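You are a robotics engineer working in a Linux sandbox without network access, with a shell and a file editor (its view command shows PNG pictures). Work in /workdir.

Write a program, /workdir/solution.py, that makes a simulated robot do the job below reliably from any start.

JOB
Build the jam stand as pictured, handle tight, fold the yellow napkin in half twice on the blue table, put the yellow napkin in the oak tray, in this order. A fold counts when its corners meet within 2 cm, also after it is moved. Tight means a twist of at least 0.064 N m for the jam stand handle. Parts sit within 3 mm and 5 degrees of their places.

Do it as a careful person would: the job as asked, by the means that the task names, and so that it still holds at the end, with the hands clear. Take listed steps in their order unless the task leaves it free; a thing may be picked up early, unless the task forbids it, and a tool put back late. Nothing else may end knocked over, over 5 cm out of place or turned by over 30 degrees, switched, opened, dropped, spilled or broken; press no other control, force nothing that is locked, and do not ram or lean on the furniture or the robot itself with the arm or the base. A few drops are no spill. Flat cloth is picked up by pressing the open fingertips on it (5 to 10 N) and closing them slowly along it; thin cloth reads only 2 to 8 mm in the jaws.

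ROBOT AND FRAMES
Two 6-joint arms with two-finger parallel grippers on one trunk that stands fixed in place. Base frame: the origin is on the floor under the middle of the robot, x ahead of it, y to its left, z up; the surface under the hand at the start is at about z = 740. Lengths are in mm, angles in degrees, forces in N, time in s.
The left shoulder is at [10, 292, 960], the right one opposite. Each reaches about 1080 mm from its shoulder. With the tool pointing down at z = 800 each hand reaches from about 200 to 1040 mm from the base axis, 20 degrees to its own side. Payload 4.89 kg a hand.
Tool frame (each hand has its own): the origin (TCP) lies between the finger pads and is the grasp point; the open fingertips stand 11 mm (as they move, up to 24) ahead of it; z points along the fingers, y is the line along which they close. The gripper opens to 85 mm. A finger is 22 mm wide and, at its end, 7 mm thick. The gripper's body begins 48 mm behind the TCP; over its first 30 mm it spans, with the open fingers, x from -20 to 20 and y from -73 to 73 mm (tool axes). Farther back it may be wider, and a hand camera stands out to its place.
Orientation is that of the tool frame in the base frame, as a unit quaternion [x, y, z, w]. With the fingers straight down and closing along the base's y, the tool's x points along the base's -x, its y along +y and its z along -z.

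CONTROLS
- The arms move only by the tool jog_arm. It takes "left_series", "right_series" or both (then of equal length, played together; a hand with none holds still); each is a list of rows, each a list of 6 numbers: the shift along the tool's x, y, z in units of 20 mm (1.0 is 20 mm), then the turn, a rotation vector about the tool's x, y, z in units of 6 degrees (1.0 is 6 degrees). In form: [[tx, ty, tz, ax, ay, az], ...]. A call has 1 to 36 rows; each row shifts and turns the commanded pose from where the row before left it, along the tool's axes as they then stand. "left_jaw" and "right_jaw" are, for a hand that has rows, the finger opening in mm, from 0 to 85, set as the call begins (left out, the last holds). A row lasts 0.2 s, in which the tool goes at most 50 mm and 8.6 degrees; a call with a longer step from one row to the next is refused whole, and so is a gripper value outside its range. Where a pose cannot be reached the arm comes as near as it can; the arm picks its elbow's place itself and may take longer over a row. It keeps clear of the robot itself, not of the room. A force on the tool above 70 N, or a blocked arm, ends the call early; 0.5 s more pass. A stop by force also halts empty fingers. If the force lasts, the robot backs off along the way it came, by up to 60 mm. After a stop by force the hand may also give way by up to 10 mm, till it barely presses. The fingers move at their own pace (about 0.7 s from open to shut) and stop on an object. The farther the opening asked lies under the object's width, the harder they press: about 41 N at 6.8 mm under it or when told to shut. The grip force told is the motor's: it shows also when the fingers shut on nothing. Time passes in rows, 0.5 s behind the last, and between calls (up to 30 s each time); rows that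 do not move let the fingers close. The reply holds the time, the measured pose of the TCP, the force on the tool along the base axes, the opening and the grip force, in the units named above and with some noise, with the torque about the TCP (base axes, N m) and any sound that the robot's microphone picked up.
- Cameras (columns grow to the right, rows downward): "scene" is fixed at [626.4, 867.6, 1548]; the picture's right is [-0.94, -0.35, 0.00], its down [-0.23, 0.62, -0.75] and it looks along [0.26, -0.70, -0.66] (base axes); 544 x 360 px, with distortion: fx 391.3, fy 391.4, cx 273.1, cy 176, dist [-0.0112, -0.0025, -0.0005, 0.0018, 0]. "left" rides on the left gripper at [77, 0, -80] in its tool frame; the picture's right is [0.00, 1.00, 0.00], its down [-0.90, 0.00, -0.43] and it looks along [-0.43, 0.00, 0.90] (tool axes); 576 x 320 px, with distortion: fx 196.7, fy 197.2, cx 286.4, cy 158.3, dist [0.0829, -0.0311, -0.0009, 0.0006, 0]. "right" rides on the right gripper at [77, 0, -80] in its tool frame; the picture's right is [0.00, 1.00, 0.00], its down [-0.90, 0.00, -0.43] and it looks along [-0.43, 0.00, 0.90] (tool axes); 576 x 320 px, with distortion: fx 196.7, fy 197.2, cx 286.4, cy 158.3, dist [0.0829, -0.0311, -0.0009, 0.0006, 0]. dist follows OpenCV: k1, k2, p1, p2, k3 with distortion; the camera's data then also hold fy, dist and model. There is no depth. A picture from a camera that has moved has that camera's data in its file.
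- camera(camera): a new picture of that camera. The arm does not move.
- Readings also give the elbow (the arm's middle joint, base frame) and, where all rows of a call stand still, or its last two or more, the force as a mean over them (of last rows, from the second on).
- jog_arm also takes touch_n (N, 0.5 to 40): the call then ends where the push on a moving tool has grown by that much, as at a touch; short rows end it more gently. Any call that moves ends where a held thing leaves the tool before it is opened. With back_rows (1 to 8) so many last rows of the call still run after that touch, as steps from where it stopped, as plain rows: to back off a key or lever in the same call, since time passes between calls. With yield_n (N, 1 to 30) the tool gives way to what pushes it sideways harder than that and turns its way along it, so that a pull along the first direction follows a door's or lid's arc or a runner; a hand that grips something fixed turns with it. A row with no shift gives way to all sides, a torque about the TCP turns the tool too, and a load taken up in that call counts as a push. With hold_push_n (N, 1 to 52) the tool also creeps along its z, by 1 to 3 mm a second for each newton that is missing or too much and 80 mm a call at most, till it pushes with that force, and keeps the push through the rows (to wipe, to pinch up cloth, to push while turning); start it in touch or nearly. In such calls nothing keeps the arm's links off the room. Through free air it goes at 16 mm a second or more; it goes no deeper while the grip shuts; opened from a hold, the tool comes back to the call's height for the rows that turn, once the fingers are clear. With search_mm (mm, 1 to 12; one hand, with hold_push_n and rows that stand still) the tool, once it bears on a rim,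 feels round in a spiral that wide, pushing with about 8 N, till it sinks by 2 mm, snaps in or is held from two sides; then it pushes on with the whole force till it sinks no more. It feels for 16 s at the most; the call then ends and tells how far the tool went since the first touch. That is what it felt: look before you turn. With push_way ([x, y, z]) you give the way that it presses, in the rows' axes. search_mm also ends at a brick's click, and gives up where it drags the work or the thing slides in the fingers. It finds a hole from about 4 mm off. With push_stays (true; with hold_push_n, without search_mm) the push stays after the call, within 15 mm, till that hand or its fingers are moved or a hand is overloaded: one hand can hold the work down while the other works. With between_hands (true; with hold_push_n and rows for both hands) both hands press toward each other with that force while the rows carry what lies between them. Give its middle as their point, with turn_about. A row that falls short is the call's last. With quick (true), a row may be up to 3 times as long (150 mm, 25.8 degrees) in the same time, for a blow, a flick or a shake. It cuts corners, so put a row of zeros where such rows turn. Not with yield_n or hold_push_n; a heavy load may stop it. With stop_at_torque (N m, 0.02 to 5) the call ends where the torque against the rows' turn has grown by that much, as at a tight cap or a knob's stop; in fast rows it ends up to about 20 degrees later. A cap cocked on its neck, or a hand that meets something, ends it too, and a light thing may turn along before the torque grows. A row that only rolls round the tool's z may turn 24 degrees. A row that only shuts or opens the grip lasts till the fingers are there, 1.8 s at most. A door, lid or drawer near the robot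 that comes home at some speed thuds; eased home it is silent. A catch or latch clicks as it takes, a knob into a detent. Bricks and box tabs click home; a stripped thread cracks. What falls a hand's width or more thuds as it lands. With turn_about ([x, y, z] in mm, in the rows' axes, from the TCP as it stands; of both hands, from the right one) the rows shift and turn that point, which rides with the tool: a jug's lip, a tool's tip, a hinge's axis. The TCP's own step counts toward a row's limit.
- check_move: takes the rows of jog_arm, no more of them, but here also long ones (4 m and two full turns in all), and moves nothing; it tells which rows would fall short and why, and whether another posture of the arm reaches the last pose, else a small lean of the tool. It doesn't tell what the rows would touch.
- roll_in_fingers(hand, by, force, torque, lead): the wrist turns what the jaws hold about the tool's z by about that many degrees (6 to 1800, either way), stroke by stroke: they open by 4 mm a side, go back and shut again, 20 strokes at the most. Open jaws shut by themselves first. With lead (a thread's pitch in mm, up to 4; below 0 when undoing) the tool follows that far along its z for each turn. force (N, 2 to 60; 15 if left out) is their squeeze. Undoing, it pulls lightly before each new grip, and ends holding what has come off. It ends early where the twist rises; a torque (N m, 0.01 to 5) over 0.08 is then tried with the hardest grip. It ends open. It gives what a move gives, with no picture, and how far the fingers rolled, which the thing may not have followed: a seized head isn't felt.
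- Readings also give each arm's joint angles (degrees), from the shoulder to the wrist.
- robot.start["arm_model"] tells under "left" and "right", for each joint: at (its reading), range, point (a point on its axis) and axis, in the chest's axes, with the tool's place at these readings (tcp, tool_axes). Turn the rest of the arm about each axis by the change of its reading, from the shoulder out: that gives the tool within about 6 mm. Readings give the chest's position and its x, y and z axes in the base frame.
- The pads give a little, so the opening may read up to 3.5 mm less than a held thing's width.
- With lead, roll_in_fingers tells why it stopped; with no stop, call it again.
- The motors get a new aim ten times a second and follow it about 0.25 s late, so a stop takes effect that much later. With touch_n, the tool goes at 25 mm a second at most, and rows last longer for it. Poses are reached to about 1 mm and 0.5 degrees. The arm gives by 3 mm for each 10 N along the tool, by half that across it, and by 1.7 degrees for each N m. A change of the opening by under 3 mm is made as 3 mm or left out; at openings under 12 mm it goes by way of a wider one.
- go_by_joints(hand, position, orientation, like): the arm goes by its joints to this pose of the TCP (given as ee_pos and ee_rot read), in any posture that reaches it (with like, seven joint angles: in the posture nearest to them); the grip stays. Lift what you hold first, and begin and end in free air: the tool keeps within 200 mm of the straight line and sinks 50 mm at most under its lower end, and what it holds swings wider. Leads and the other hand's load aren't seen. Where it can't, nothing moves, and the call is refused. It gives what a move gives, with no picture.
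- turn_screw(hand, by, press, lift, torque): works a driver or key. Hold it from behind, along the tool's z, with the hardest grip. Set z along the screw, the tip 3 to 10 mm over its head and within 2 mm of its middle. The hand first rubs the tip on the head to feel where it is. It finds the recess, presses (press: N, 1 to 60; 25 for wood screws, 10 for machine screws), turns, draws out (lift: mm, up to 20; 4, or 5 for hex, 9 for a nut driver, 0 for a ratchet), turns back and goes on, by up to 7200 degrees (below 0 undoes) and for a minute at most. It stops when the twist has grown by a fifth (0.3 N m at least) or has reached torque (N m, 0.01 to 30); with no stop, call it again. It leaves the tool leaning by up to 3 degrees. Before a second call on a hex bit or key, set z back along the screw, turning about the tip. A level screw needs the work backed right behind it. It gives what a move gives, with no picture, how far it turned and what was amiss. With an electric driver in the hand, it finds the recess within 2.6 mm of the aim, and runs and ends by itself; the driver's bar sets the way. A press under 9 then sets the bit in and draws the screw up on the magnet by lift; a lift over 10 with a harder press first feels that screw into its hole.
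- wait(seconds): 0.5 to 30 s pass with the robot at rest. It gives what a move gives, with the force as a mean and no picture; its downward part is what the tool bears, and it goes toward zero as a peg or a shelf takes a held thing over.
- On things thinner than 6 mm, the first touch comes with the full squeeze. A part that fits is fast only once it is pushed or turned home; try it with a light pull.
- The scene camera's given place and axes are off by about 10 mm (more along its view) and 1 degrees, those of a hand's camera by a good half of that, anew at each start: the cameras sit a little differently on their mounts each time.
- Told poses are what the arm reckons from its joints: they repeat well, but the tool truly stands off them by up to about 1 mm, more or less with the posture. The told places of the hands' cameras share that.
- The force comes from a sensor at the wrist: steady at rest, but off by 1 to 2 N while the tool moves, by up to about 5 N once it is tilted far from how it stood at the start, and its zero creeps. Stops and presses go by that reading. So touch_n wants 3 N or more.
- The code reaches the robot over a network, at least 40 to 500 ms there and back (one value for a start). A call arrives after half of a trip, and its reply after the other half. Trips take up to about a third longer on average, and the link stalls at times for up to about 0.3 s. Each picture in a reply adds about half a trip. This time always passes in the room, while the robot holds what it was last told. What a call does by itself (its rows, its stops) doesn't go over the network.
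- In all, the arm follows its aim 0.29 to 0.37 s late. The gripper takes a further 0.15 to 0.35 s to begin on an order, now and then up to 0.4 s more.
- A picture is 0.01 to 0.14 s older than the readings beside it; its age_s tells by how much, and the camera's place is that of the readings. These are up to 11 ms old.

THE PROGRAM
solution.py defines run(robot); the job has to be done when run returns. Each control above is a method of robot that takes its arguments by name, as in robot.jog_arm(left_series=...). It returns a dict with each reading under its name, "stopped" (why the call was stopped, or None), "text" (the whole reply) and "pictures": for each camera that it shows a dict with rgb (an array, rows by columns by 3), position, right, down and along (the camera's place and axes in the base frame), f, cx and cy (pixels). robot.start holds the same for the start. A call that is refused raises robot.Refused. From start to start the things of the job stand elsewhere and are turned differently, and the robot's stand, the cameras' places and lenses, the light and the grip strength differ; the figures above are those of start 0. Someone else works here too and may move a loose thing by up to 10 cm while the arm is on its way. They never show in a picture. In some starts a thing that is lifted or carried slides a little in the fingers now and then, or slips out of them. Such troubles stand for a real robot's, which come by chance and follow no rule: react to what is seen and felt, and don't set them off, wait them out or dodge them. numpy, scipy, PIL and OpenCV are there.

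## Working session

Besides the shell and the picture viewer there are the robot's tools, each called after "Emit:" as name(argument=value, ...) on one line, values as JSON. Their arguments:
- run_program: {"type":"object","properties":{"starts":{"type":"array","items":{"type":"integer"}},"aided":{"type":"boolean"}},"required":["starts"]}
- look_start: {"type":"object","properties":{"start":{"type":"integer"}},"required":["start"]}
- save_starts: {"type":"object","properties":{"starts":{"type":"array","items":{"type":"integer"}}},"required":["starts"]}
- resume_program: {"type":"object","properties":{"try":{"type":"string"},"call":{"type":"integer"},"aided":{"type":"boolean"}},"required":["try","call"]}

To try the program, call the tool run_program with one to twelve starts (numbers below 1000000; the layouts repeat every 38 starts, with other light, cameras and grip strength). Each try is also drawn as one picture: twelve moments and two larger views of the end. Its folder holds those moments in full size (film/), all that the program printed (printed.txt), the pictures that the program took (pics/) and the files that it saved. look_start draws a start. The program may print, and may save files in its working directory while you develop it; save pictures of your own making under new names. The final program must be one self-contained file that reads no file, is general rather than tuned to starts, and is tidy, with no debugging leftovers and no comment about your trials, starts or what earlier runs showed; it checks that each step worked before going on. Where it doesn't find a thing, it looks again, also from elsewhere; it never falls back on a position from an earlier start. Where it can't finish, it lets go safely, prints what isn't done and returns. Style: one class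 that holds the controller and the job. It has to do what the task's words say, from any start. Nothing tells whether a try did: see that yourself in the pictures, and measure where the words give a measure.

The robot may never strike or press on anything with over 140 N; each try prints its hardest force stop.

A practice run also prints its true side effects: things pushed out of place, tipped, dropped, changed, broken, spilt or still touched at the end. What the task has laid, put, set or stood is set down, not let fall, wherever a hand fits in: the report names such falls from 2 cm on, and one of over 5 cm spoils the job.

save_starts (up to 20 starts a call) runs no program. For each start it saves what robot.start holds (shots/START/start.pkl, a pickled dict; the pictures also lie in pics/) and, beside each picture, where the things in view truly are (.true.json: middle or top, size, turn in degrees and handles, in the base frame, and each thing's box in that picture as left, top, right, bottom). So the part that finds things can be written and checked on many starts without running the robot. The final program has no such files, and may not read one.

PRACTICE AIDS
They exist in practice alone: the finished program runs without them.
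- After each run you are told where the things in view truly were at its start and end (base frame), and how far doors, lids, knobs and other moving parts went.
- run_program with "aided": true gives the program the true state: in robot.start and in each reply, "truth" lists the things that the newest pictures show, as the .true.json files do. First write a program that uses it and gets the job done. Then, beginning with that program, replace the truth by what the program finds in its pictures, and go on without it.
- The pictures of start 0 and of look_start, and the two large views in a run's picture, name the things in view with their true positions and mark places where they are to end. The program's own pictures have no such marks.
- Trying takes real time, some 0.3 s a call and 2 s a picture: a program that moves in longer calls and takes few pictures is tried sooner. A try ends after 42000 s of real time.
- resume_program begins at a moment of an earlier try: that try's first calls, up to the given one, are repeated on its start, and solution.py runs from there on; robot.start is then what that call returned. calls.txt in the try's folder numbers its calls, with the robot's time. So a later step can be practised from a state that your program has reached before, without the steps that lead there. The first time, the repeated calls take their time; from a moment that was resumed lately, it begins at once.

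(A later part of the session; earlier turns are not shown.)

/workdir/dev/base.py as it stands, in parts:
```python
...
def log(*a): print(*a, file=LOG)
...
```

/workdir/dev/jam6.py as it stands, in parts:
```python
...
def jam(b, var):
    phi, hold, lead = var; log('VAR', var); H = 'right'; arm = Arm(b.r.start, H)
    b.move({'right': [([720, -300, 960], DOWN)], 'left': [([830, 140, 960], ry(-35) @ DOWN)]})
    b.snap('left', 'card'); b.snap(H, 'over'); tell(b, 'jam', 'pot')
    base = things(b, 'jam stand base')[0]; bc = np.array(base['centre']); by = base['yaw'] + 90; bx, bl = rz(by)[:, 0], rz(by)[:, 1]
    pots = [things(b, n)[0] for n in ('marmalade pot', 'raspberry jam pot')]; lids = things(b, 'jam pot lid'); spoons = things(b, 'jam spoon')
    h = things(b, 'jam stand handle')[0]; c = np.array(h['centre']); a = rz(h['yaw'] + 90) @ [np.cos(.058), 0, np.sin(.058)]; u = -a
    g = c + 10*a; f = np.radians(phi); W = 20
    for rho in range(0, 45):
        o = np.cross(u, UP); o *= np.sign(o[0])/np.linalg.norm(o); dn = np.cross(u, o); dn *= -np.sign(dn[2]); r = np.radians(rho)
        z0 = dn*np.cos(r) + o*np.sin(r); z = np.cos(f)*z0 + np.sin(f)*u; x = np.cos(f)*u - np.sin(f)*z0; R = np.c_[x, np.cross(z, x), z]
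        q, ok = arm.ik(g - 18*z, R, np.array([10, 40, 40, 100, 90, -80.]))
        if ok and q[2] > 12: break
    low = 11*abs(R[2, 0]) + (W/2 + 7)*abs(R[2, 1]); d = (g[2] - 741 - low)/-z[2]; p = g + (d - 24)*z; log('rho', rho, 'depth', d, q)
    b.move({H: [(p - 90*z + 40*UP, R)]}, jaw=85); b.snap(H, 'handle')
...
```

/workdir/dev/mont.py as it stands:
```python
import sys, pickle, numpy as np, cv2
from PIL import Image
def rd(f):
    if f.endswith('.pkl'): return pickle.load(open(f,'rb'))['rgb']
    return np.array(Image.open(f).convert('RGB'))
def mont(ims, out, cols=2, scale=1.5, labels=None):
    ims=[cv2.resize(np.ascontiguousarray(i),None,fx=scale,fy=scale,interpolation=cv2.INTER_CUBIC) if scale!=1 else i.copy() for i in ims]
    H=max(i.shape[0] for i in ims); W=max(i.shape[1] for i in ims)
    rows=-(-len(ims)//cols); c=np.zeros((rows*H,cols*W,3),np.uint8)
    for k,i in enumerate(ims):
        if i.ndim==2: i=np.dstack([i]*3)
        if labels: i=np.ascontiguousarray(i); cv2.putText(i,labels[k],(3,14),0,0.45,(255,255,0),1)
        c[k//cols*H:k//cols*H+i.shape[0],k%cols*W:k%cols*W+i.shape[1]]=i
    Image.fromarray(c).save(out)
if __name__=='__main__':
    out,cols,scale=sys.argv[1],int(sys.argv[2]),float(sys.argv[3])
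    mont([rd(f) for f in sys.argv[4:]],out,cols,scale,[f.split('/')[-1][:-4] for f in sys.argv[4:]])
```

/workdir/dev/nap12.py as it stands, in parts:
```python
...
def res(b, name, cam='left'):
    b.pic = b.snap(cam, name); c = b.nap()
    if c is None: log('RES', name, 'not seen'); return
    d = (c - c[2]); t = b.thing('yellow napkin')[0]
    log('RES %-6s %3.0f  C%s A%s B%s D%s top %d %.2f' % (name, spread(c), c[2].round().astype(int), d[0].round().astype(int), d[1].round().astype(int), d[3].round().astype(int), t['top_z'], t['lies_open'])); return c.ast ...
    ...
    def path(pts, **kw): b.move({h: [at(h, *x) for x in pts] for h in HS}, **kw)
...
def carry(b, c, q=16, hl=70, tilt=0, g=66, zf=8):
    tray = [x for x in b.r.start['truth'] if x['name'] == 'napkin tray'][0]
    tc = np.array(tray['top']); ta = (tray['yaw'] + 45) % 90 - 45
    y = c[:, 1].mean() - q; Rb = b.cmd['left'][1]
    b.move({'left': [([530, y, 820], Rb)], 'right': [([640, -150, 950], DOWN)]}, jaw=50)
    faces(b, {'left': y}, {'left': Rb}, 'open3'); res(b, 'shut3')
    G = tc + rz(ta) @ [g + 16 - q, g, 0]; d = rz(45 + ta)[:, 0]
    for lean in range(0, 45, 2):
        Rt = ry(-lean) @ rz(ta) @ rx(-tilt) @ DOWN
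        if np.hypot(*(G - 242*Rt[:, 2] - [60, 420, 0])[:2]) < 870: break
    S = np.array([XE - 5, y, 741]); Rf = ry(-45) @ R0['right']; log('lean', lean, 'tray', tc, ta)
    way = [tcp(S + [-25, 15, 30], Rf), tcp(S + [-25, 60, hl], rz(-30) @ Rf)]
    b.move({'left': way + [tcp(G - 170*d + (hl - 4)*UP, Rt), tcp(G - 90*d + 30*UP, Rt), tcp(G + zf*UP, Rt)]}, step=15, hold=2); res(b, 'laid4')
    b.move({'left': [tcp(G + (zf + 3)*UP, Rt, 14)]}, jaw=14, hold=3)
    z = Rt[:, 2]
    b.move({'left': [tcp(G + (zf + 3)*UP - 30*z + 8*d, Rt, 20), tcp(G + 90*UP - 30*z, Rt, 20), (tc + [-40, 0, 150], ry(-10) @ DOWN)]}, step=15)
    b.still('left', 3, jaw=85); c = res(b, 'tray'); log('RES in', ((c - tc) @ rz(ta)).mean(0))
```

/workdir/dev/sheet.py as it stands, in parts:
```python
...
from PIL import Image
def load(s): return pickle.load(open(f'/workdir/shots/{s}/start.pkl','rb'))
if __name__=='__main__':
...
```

View /workdir/view/a.png

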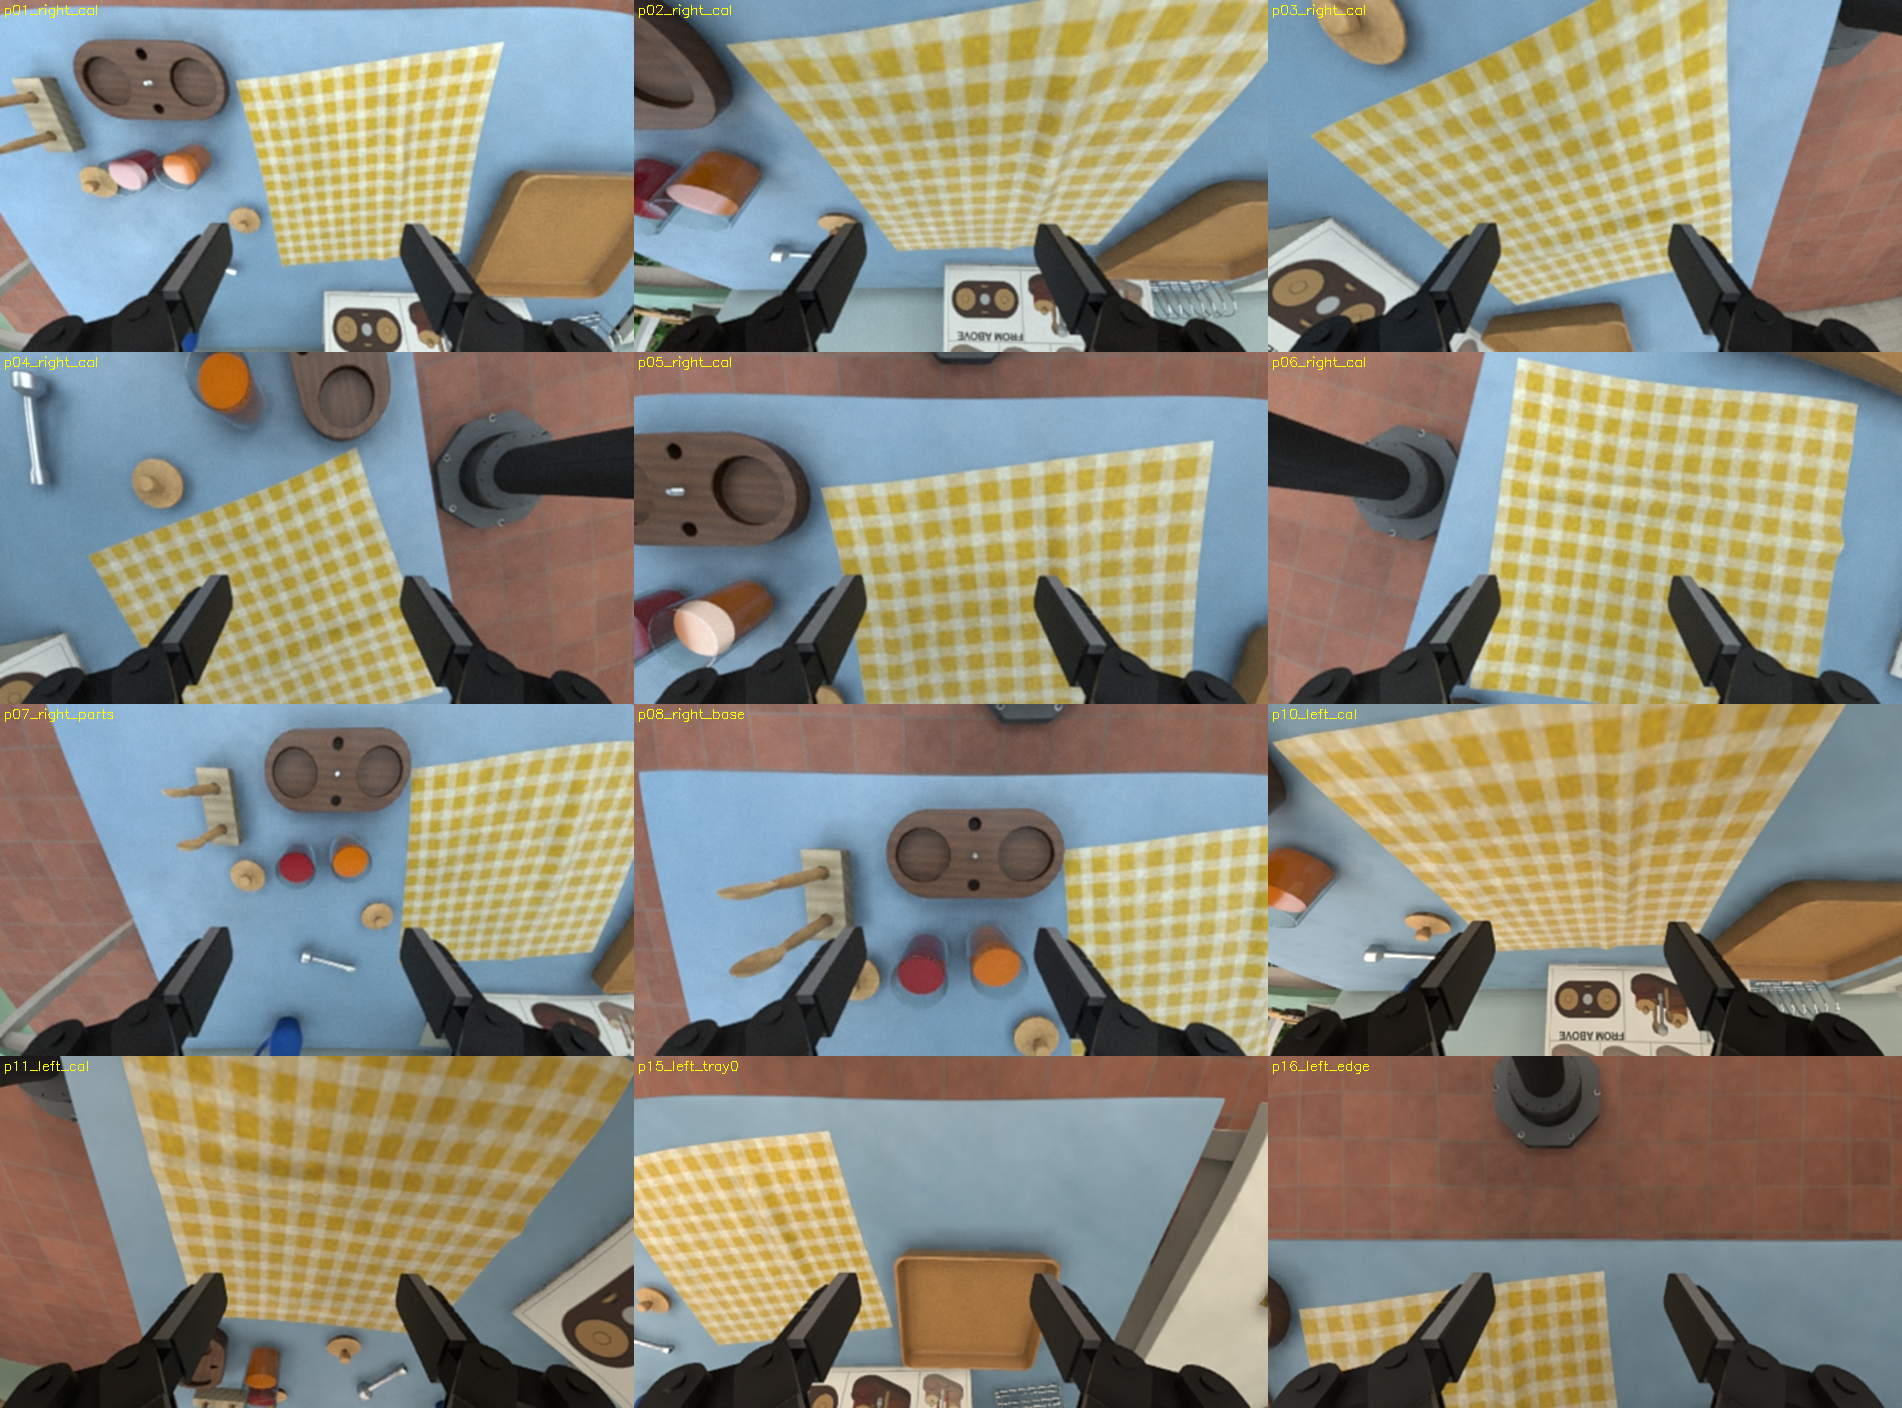

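```bash
cd /workdir; cat > dev/vis.py <<'E'
import numpy as np, cv2, pickle, glob, sys
from types import SimpleNamespace
from scipy.optimize import least_squares
from scipy.spatial.transform import Rotation as Rot
sys.path.insert(0, '/workdir/dev')
UP = np.array([0, 0, 1.])
np.set_printoptions(precision=2, suppress=True, linewidth=200)
def tip_ahead(w): return np.interp(w, [0, 20, 40, 60, 85], [24.5, 24, 22.5, 19, 11])
def load(f, fix=np.zeros(6)):
    d = pickle.load(open(f, 'rb')); h = 'left' if '_left_' in f else 'right'; r = d['reply']
    v = SimpleNamespace(rgb=d['rgb'].astype(np.float32), told=(np.array(d['position'], float), np.array([d['right'], d['down'], d['along']], float).T),
        K=np.array([[d['f'], 0, d['cx']], [0, d['fy'], d['cy']], [0, 0, 1.]]), dist=np.array(d['dist'], float), truth=d['truth'], reply=r,
        p=np.array(r[h+'_ee_pos']), R=Rot.from_quat(r[h+'_ee_rot']).as_matrix(), w=r[h+'_width'])
    mount(v, fix); v.free = fingers(v); return v
def mount(v, fix):
    v.eye = v.told[0] + v.told[1] @ fix[:3]; v.axes = v.told[1] @ Rot.from_rotvec(fix[3:], degrees=True).as_matrix()
def project(v, P):
    q = (np.asarray(P, float) - v.eye) @ v.axes; z = np.maximum(q[..., 2], 1e-3); x, y = q[..., 0]/z, q[..., 1]/z
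    r = np.minimum(x*x + y*y, 3.2); k1, k2, p1, p2, k3 = v.dist; g = 1 + r*(k1 + r*(k2 + r*k3))
    u = np.stack([x*g + 2*p1*x*y + p2*(r + 2*x*x), y*g + p1*(r + 2*y*y) + 2*p2*x*y], -1)*np.diag(v.K)[:2] + v.K[:2, 2]
    return np.where((q[..., 2:] > 1) & (r[..., None] < 3.2), u, -99).astype(np.float32)
def fingers(v):
    free = np.ones(v.rgb.shape[:2], np.uint8); a = v.w/2; t = tip_ahead(v.w)
    for s in (1, -1):
        for box in ([(14, a - 3, t + 4), (14, a + 12, t + 4), (16, a - 4, t - 45), (16, a + 22, t - 45)], [(18, a - 4, t - 38), (18, a + 24, t - 30), (22, 0, -55), (22, 70, -45)]):
            P = np.array([(e*x, s*y, z) for x, y, z in box for e in (1, -1)]); q = (v.p + P @ v.R.T - v.eye) @ v.axes
            u = q[:, :2]/q[:, 2:]*v.K[0, 0] + v.K[:2, 2]
            cv2.fillConvexPoly(free, cv2.convexHull(u.astype(np.int32)), 0)
    return free
def sample(v, img, P):
    u = project(v, P); return cv2.remap(img, u, None, cv2.INTER_LINEAR), cv2.remap(v.free, u, None, cv2.INTER_NEAREST) > 0
def grid(c, half, z, step):
    n = np.arange(-half, half + step/2, step); X, Y = np.meshgrid(c[0] + n, c[1] + n, indexing='ij'); return np.dstack([X, Y, np.full_like(X, z)])
def calibrate(views, centre, z, say=False):
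    fix = np.zeros(6)
    for turn in range(3):
        G = grid(centre, 220, z, 1.); tops = []
        for v in views:
            mount(v, fix); f = np.log(v.rgb[..., 2] + 20) - np.log(v.rgb[..., 0] + 20); t, ok = sample(v, f, G)
            d = G - v.eye; ok &= (d @ v.axes[:, 2])*np.linalg.norm(d, axis=2)/-d[..., 2] < 520
            tops.append((cv2.GaussianBlur(t, (0, 0), 1.5), ok))
        S = (13, 5, 3)[turn]; H = 20; obs = []
        for i in range(H + 13, 441 - H - 13, 24):
            for j in range(H + 13, 441 - H - 13, 24):
                seen = [k for k, (t, ok) in enumerate(tops) if ok[i-H-S:i+H+S+1, j-H-S:j+H+S+1].all()]
                if len(seen) < 3: continue
                ref = tops[seen[0]][0][i-H:i+H+1, j-H:j+H+1]; row = np.full((len(views), 3), np.nan)
                if ref.std() < .08: continue
                for k in seen:
                    m = cv2.matchTemplate(tops[k][0][i-H-S:i+H+S+1, j-H-S:j+H+S+1], ref, cv2.TM_CCOEFF_NORMED); a, b = np.unravel_index(m.argmax(), m.shape)
                    if m[a, b] < .8 or min(a, b) == 0 or max(a, b) == 2*S: continue
                    sub = [(c[0] - c[2])/(2*(c[0] - 2*c[1] + c[2])) for c in (m[a-1:a+2, b], m[a, b-1:b+2])]
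                    d = (G[i, j] + [a - S + sub[0], b - S + sub[1], 0] - views[k].eye) @ views[k].axes; row[k] = d/np.linalg.norm(d)
                if np.isfinite(row[:, 0]).sum() >= 3: obs.append(row)
        obs = np.array(obs); has = np.isfinite(obs[..., 0]); obs = np.nan_to_num(obs)
        def misses(x, full=False):
            for v in views: mount(v, x)
            eye = np.array([v.eye for v in views]); d = np.einsum('kab,nkb->nka', np.array([v.axes for v in views]), obs)
            A = (np.eye(3) - d[..., None]*d[..., None, :])*has[..., None, None]
            X = np.linalg.solve(A.sum(1), np.einsum('nkab,kb->na', A, eye)[..., None])[..., 0]
            e = np.einsum('nkab,nkb->nka', A, X[:, None] - eye)[has]
            return (X, np.linalg.norm(e, axis=1)) if full else np.r_[e.ravel(), x/[6, 6, 6, .6, .6, .6]]
        fix = least_squares(misses, fix, loss='soft_l1', f_scale=.5).x; X, e = misses(fix, True); z = np.median(X[:, 2])
        if say: print('  ', len(obs), has.sum(0), fix, 'z %.2f' % z, 'miss %.2f %.2f' % (np.median(e), np.percentile(e, 90)))
    return fix, z, np.median(e)
if __name__ == '__main__':
    import time; out = {}
    for s in (0, 1, 2, 3, 4, 5, 6, 8, 11, 14):
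        for h in ('right', 'left'):
            V = [load(f) for f in sorted(glob.glob(f'runs/017_start{s}/p*_{h}_cal.pkl'))]; t = time.time()
            fix, z, e = calibrate(V, (835, 25), 741, s == 0); print(s, h, fix, 'z %.2f e %.2f t %.1f' % (z, e, time.time() - t)); out[s, h] = fix
    pickle.dump(out, open('dev/fix.pkl', 'wb'))
E
python3 dev/vis.py
python3 - <<'E'
import sys; sys.path.insert(0,'/workdir/dev')
from vis import *; from mont import mont
F=pickle.load(open('dev/fix.pkl','rb')); ims=[]
for f,k in (('runs/017_start3/p01_right_cal.pkl',(3,'right')),('runs/017_start0/p02_right_cal.pkl',(0,'right')),(glob.glob('runs/017_start0/p*left_laid4.pkl')[0],(0,'left')),(glob.glob('runs/017_start0/p*left_open.pkl')[0],(0,'left'))):
    v=load(f,F[k]); im=v.rgb.astype(np.uint8).copy(); im[v.free==0,1]=im[v.free==0,1]//2+100; ims.append(im)
mont(ims,'view/a.png',2,1.3)
E
```

```text
   103 [103  73  50  66  57  62] [-2.   -2.05 -9.95  0.68  0.48 -0.09] z 740.71 miss 0.12 0.29
   120 [120  89  66  74  74  82] [-2.04 -2.08 -9.99  0.68  0.49 -0.09] z 740.71 miss 0.14 0.28
   121 [121  86  68  73  80  82] [ -2.06  -2.11 -10.     0.67   0.49  -0.1 ] z 740.64 miss 0.14 0.27
0 right [ -2.06  -2.11 -10.     0.67   0.49  -0.1 ] z 740.64 e 0.14 t 1.3
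   113 [113  73  52  74  63  56] [ 2.   -0.51 -1.49  0.09  0.26  0.32] z 740.72 miss 0.15 0.31
   129 [129  81  67  89  85  70] [ 2.01 -0.55 -1.57  0.08  0.26  0.32] z 740.67 miss 0.14 0.31
   134 [134  79  67  95  91  72] [ 2.09 -0.53 -1.53  0.09  0.25  0.32] z 740.68 miss 0.14 0.28
0 left [ 2.09 -0.53 -1.53  0.09  0.25  0.32] z 740.68 e 0.14 t 1.3
1 right [ 1.1   2.29 -2.51  0.25  0.74  0.02] z 741.02 e 0.15 t 1.2
1 left [ 0.08 -1.17  4.   -0.35  0.15  0.23] z 740.68 e 0.13 t 1.3
2 right [-2.37 -7.56  3.85 -0.42  0.18 -0.47] z 740.35 e 0.13 t 1.3
2 left [-5.34  3.64  1.    0.01  0.24 -0.02] z 740.69 e 0.16 t 1.3
3 right [-0.53 -0.78  5.85 -0.03 -0.   -0.22] z 741.96 e 0.14 t 1.2
3 left [ 1.18  2.88  5.25  0.11  0.44 -0.26] z 740.18 e 0.13 t 1.3
4 right [-1.66  6.4  -1.18 -0.21 -0.21  0.76] z 741.10 e 0.13 t 1.3
4 left [ 0.62 -0.64 -7.02 -0.77 -0.55 -0.03] z 740.76 e 0.12 t 1.3
5 right [-2.74 -5.58 -8.2  -0.51 -0.32 -0.14] z 742.03 e 0.12 t 1.3
5 left [ -4.15  -3.97 -10.54  -0.41  -0.01   0.89] z 740.42 e 0.12 t 1.4
6 right [  1.01  -1.04 -10.92   0.16   0.32   0.5 ] z 740.62 e 0.14 t 1.3
6 left [-5.64  1.96  6.15 -0.25 -0.08 -0.5 ] z 740.10 e 0.13 t 1.4
8 right [-0.49 -7.69  0.66  0.47 -0.22 -0.01] z 741.04 e 0.14 t 1.3
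8 left [ 4.71  4.43 -1.3  -0.37  0.45 -0.44] z 740.00 e 0.14 t 1.4
11 right [  2.61   4.29 -10.3    0.31   0.28   0.16] z 741.32 e 0.16 t 1.3
11 left [ 8.83 -3.53  4.95  0.1   0.02  0.6 ] z 741.61 e 0.14 t 1.3
14 right [-0.97 -4.68 10.   -0.12  0.07 -0.17] z 739.70 e 0.14 t 1.3
14 left [ 3.33  0.36  7.36 -0.93 -0.59 -0.41] z 740.64 e 0.15 t 1.3
```

View /workdir/view/a.png

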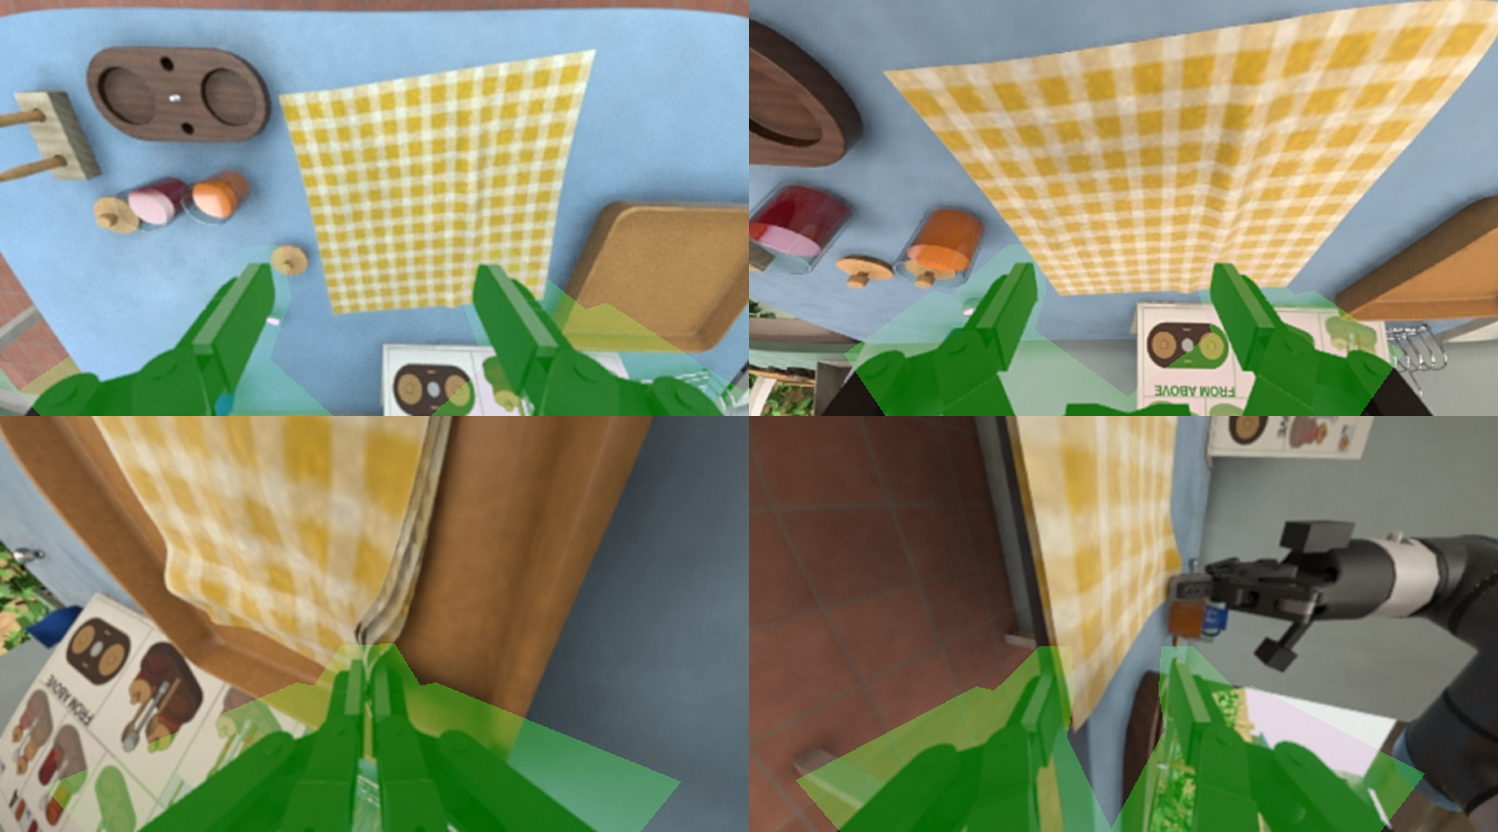

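```bash
cd /workdir; ls runs/009_start0/*.pkl | xargs -n1 basename | tr '\n' ' '; python3 dev/mont.py view/a.png 3 1.1 $(ls runs/009_start0/p{02,03,04,05,06,07,08,09,10,13,14,15}*.pkl); python3 dev/mont.py view/b.png 3 1.1 $(ls runs/009_start0/p{16,17,20,21,22,23,24,27,28,29,30,33}*.pkl)
```

```text
p01_left_card.pkl p02_right_over.pkl p03_right_handle.pkl p04_right_handle.pkl p05_right_held.pkl p06_right_above.pkl p07_right_set.pkl p08_right_free.pkl p09_right_back.pkl p10_right_top.pkl p11_right_rolled.pkl p12_right_rolled.pkl p13_right_built.pkl p14_right_pot.pkl p15_right_pot_above.pkl p16_right_pot_set.pkl p17_right_pot.pkl p18_right_pot_above.pkl p19_right_pot_set.pkl p20_right_pots.pkl p21_right_lid.pkl p22_right_lid_above.pkl p23_right_lid_set.pkl p24_right_lid.pkl p25_right_lid_above.pkl p26_right_lid_set.pkl p27_right_spoon.pkl p28_right_spoon_above.pkl p29_right_spoon_set.pkl p30_right_spoon.pkl p31_right_spoon_above.pkl p32_right_spoon_set.pkl p33_right_end.pkl 
```

View /workdir/view/a.png

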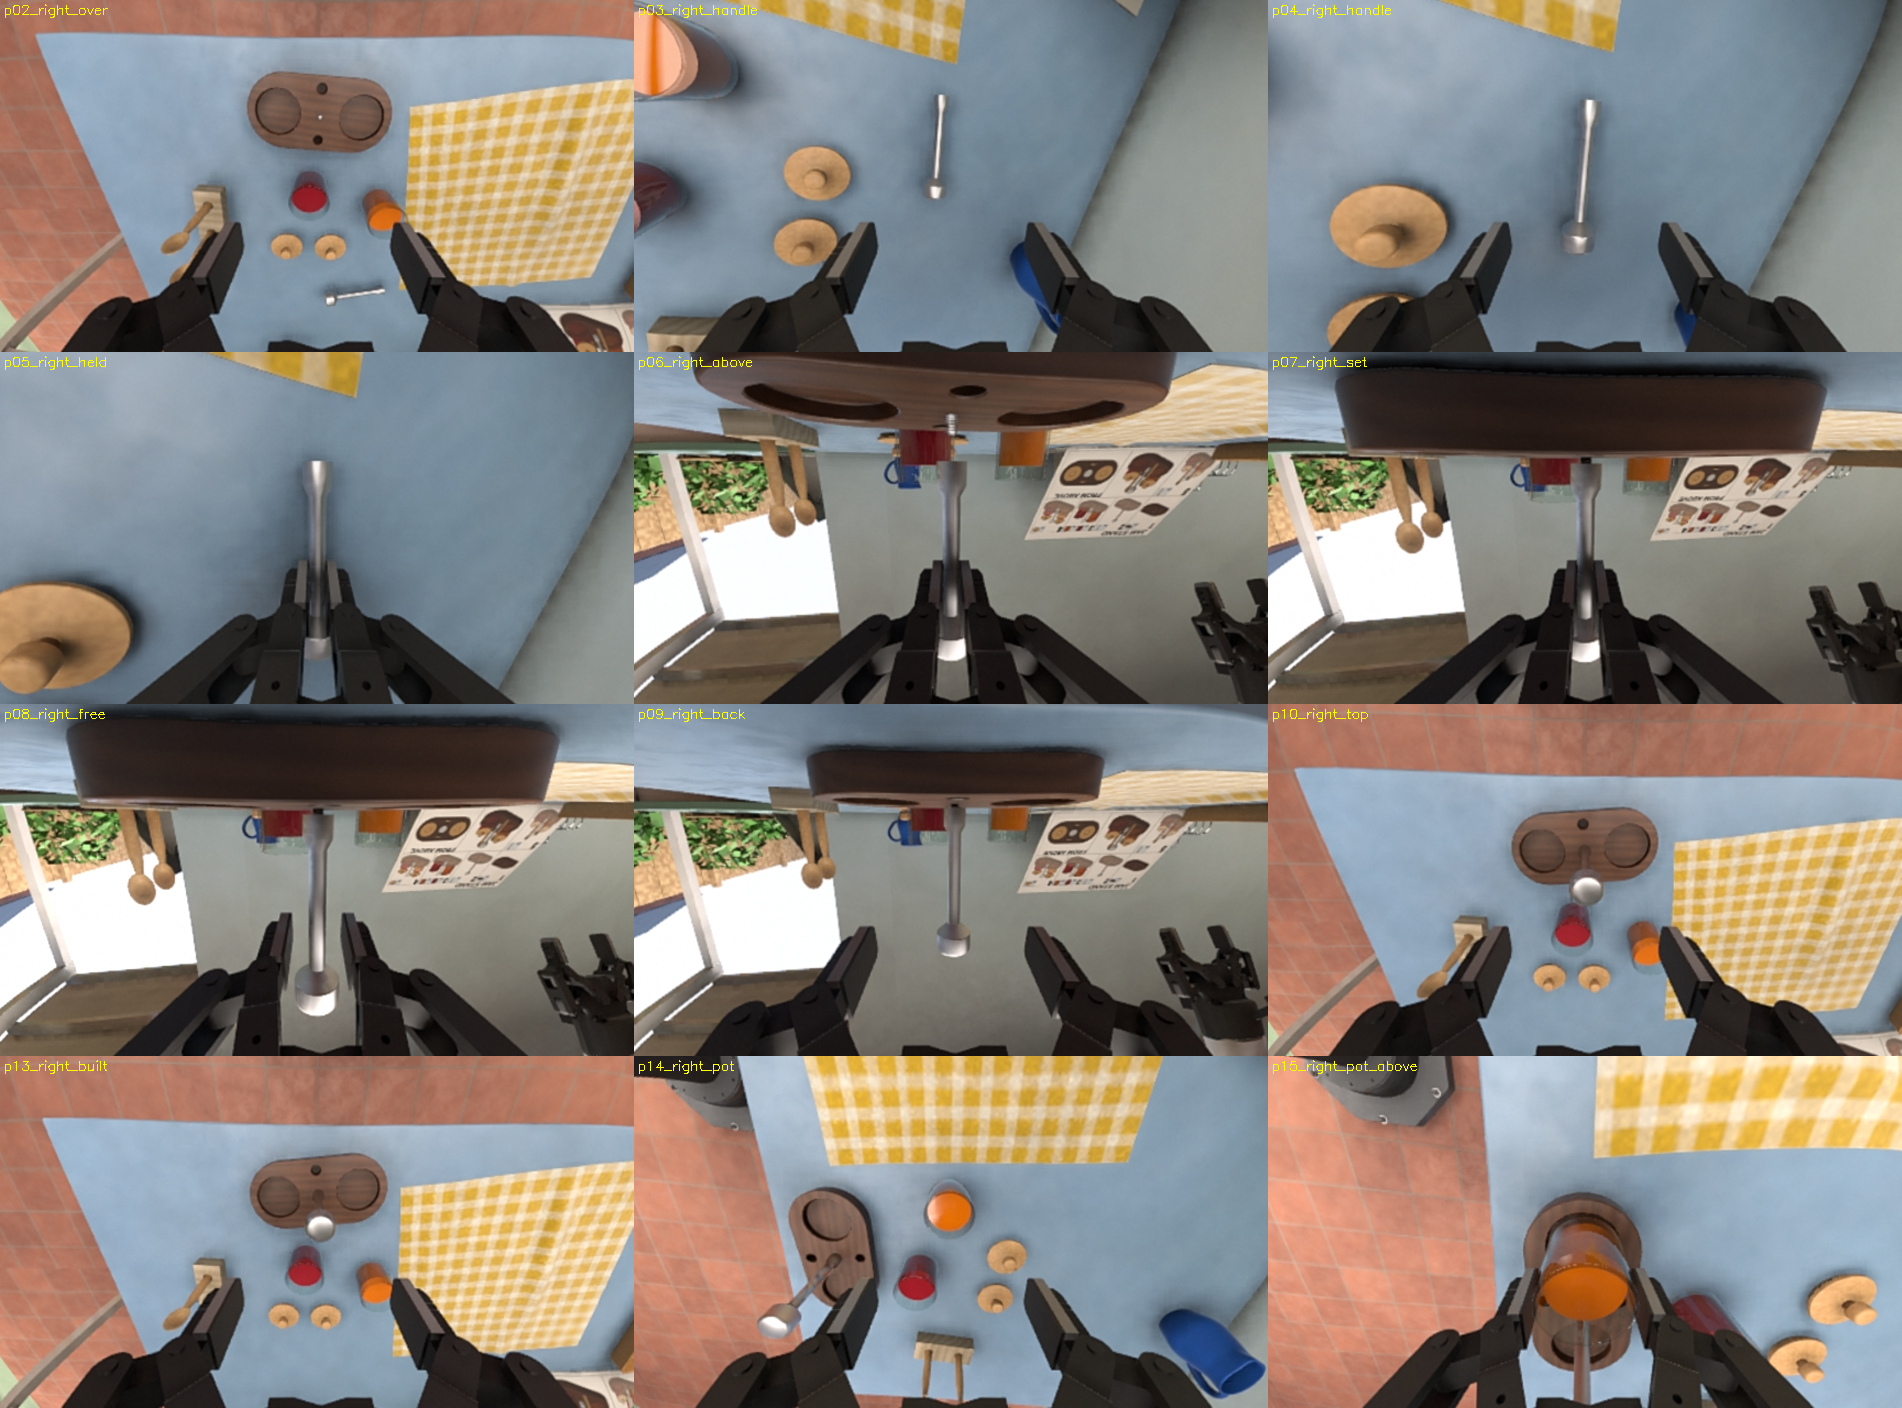

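View /workdir/view/b.png

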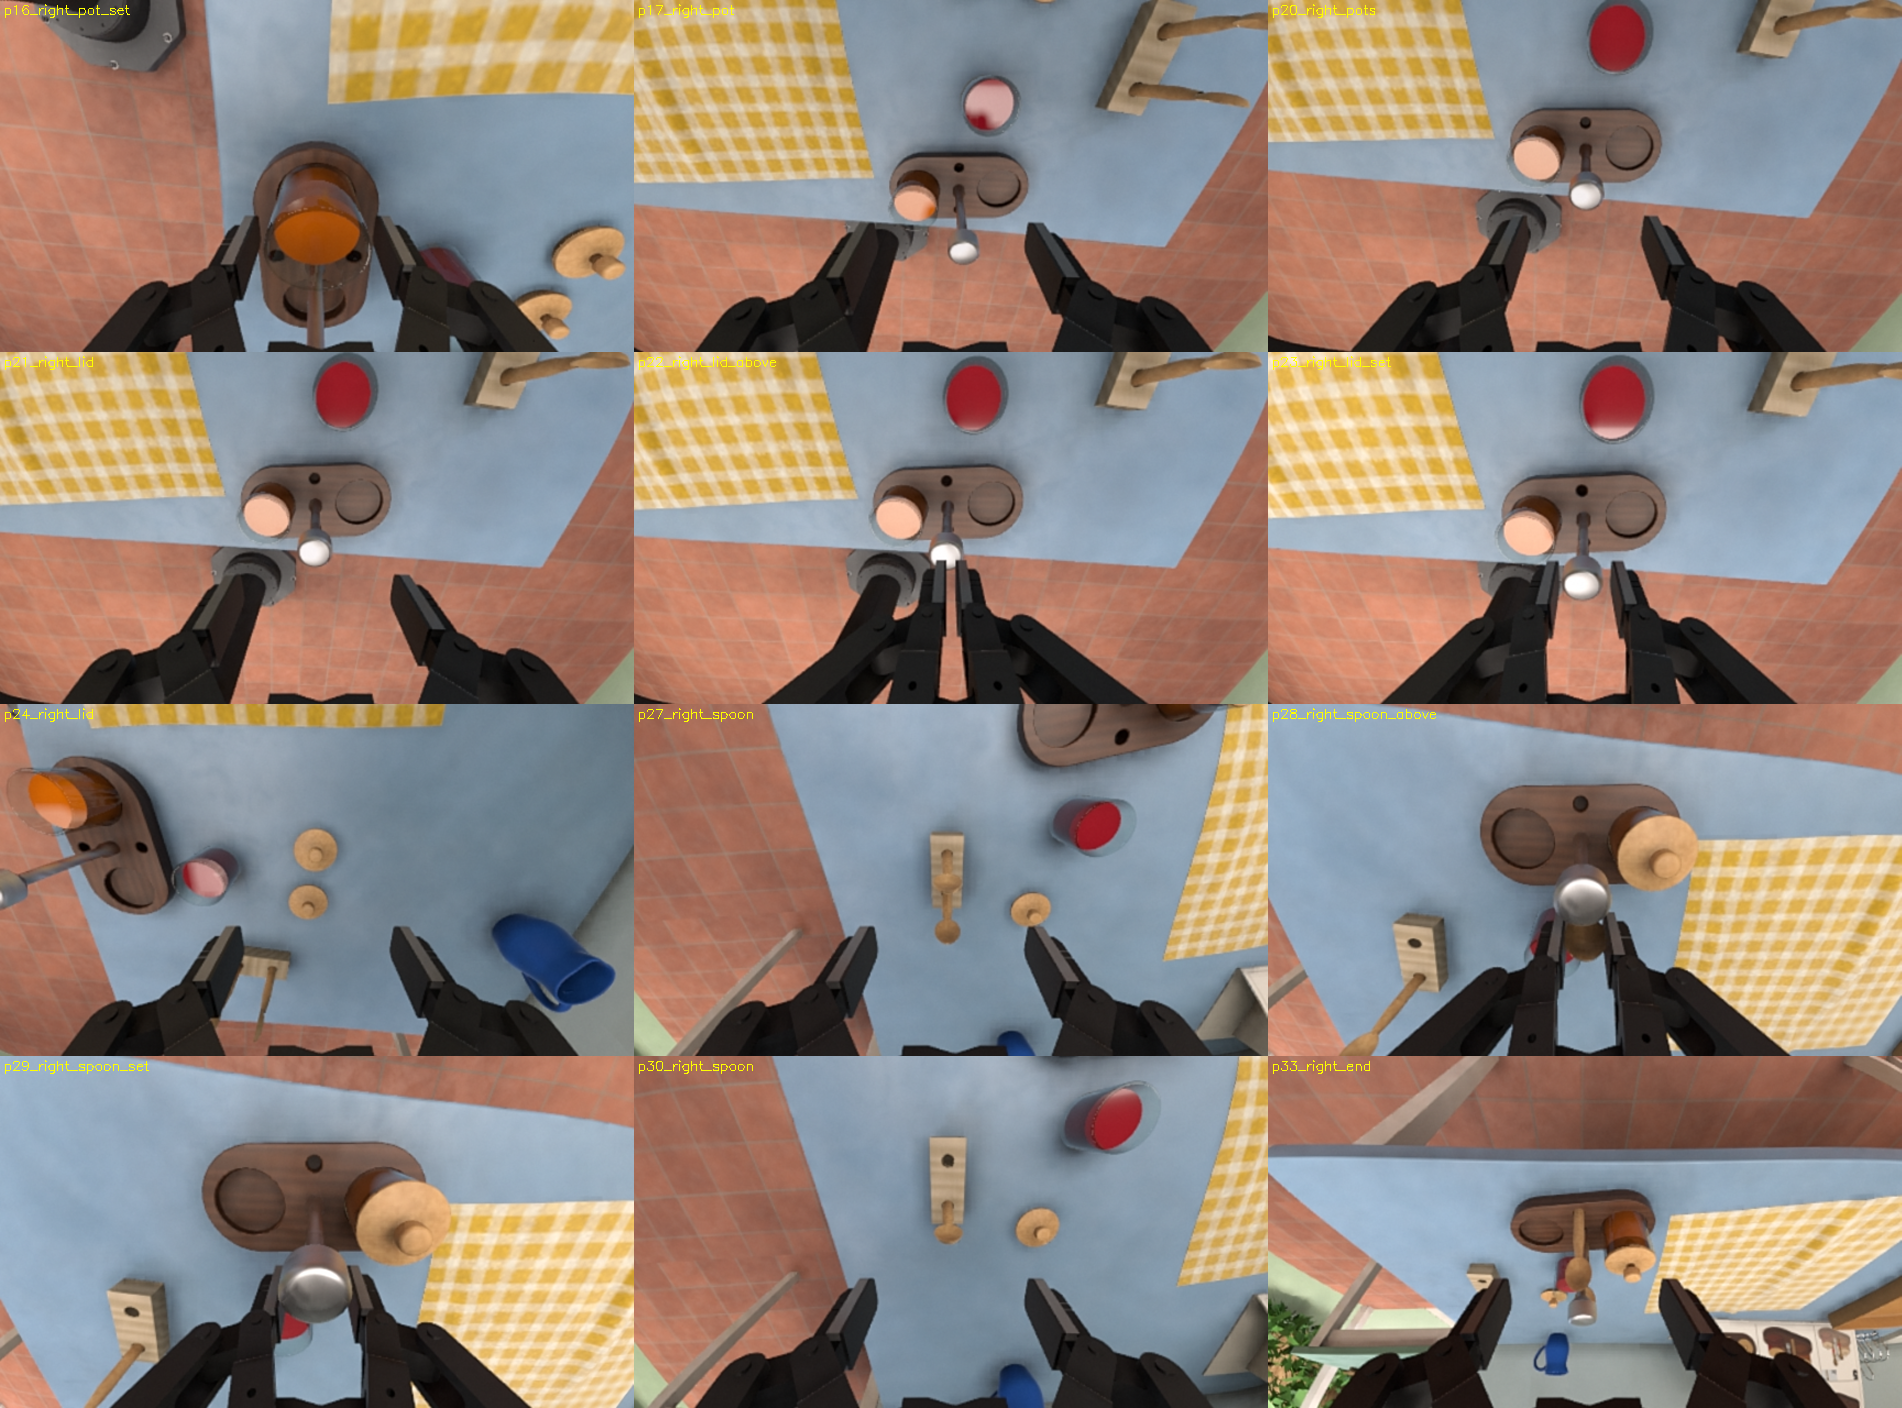

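```bash
cd /workdir; cat > dev/col.py <<'E'
import sys, json; sys.path.insert(0,'/workdir/dev')
from vis import *
def startview(s, h):
    st = pickle.load(open(f'/workdir/shots/{s}/start.pkl','rb')); d = dict(st['pictures'][h]); d['reply'] = st
    T = {}
    for c in ('scene','left','right'):
        t = json.load(open(f'/workdir/shots/{s}/pics/000_{c}.true.json')); t = t if isinstance(t, list) else t['things']
        for x in t: T[x['name'], tuple(x.get('centre', x.get('top')))] = x
    d['truth'] = list(T.values()); f = f'/tmp/s_{h}_.pkl'; pickle.dump(d, open(f,'wb')); return load(f)
def feats(rgb):
    L = np.log(rgb + 8); return np.dstack([L[...,0]-L[...,2], L[...,0]-L[...,1], L.mean(2)])
if __name__ == '__main__':
    F = pickle.load(open('dev/fix.pkl','rb')); V = [startview(s, h) for s in range(40) for h in ('right','left')]
    for (s,h),fix in F.items(): V += [load(f, fix) for f in glob.glob(f'runs/017_start{s}/p*_{h}_*.pkl') if any(k in f for k in ('cal','parts','base','tray0'))]
    S = {}
    for v in V:
        f = feats(v.rgb); G = grid((900,0), 280, 740, 10); t, ok = sample(v, f, G); t = t[ok]
        if len(t) < 200: continue
        blue = t[t[:,0] < np.percentile(t[:,0], 10) + .15]; ref = np.median(blue, 0); S.setdefault('table abs', []).append(ref); S.setdefault('table', []).extend(blue[::40] - ref)
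        for x in v.truth:
            c = np.array(x.get('centre', x.get('top'))); a = np.radians(x.get('yaw', 0)); n = x['name']; e = np.array([np.cos(a), np.sin(a), 0]); g = np.cross(UP, e)
            pts = {'jam stand base': [c + 7*UP + s*20*e + k*33*g for s in (1,-1) for k in (1,-1)], 'marmalade pot': [c + 10*UP], 'raspberry jam pot': [c + 10*UP], 'jam pot lid': [c - 2*UP + 18*k for k in (e,-e,g,-g)],
                   'spoon block': [c + 11*UP], 'jam spoon': [c + 43*UP], 'napkin tray': [c, c + 60*e, c - 60*g], 'jam stand handle': [c]}.get(n)
            if n == 'yellow napkin': pts = c + np.random.uniform(-100, 100, (6,3))*[1,1,0]
            if pts is None: continue
            t, ok = sample(v, f, np.array(pts)[None]); S.setdefault(n, []).extend(t[ok] - ref)
    for n, a in S.items():
        a = np.array(a); print('%-18s %4d' % (n, len(a)), *[np.percentile(a[:,k], [2,10,50,90,98]) for k in range(3)])
    from PIL import Image
    im = np.full((700, 1000, 3), 255, np.uint8)
    for k, (n, a) in enumerate(S.items()):
        if n == 'table abs': continue
        col = [(0,0,0),(0,0,255),(120,60,0),(255,140,0),(0,180,0),(255,0,0),(200,0,200),(0,200,200),(200,200,0),(120,120,120),(100,0,160)][k]; cv2.putText(im, n, (5, 15*k+5), 0, .5, col)
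        for p in a: cv2.circle(im, (int(100 + p[0]*280), int(620 - p[1]*330)), 2, col, -1)
    for w in np.arange(0, 3.1, .5): cv2.putText(im, str(w), (int(100 + w*280), 690), 0, .5, (0,0,0))
    for w in np.arange(0, 1.9, .25): cv2.putText(im, str(w), (950, int(620 - w*330)), 0, .5, (0,0,0))
    Image.fromarray(im).save('view/a.png')
E
python3 dev/col.py
```

```text
table abs           230 [-0.39 -0.33 -0.23 -0.18 -0.14] [-0.24 -0.19 -0.15 -0.12 -0.1 ] [4.76 4.88 5.03 5.19 5.3 ]
table              3991 [-0.04 -0.03 -0.    0.05  0.1 ] [-0.03 -0.02 -0.    0.03  0.06] [-0.42 -0.2  -0.    0.14  0.25]
jam stand base      483 [0.46 0.58 0.7  0.79 0.84] [0.29 0.36 0.43 0.47 0.49] [-0.75 -0.63 -0.51 -0.32 -0.16]
marmalade pot       118 [0.53 0.64 1.78 3.09 3.53] [0.31 0.46 0.74 0.84 0.85] [-0.93 -0.8  -0.44  0.21  0.37]
jam pot lid         945 [0.06 0.41 0.82 0.91 0.97] [0.04 0.23 0.38 0.41 0.46] [-0.61 -0.22 -0.02  0.09  0.17]
raspberry jam pot   129 [0.33 0.46 1.23 1.49 1.55] [0.31 0.39 1.21 1.68 1.77] [-1.19 -0.96 -0.71  0.08  0.3 ]
jam spoon           119 [0.19 0.49 0.84 0.9  0.95] [0.12 0.25 0.39 0.43 0.47] [-0.7  -0.54 -0.29 -0.05  0.05]
jam stand handle     72 [-0.01  0.03  0.2   0.27  0.3 ] [-0.01  0.02  0.13  0.17  0.18] [-0.4  -0.26  0.05  0.39  0.55]
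yellow napkin      1096 [0.42 0.49 0.7  1.28 1.53] [0.19 0.22 0.28 0.35 0.38] [-0.33 -0.16  0.11  0.27  0.35]
napkin tray         211 [0.92 1.   1.06 1.12 1.15] [0.42 0.44 0.46 0.49 0.51] [-0.7  -0.38 -0.24 -0.16 -0.1 ]
spoon block          66 [0.42 0.54 0.58 0.85 0.88] [0.22 0.25 0.28 0.39 0.41] [-0.45 -0.31 -0.03  0.08  0.11]
```

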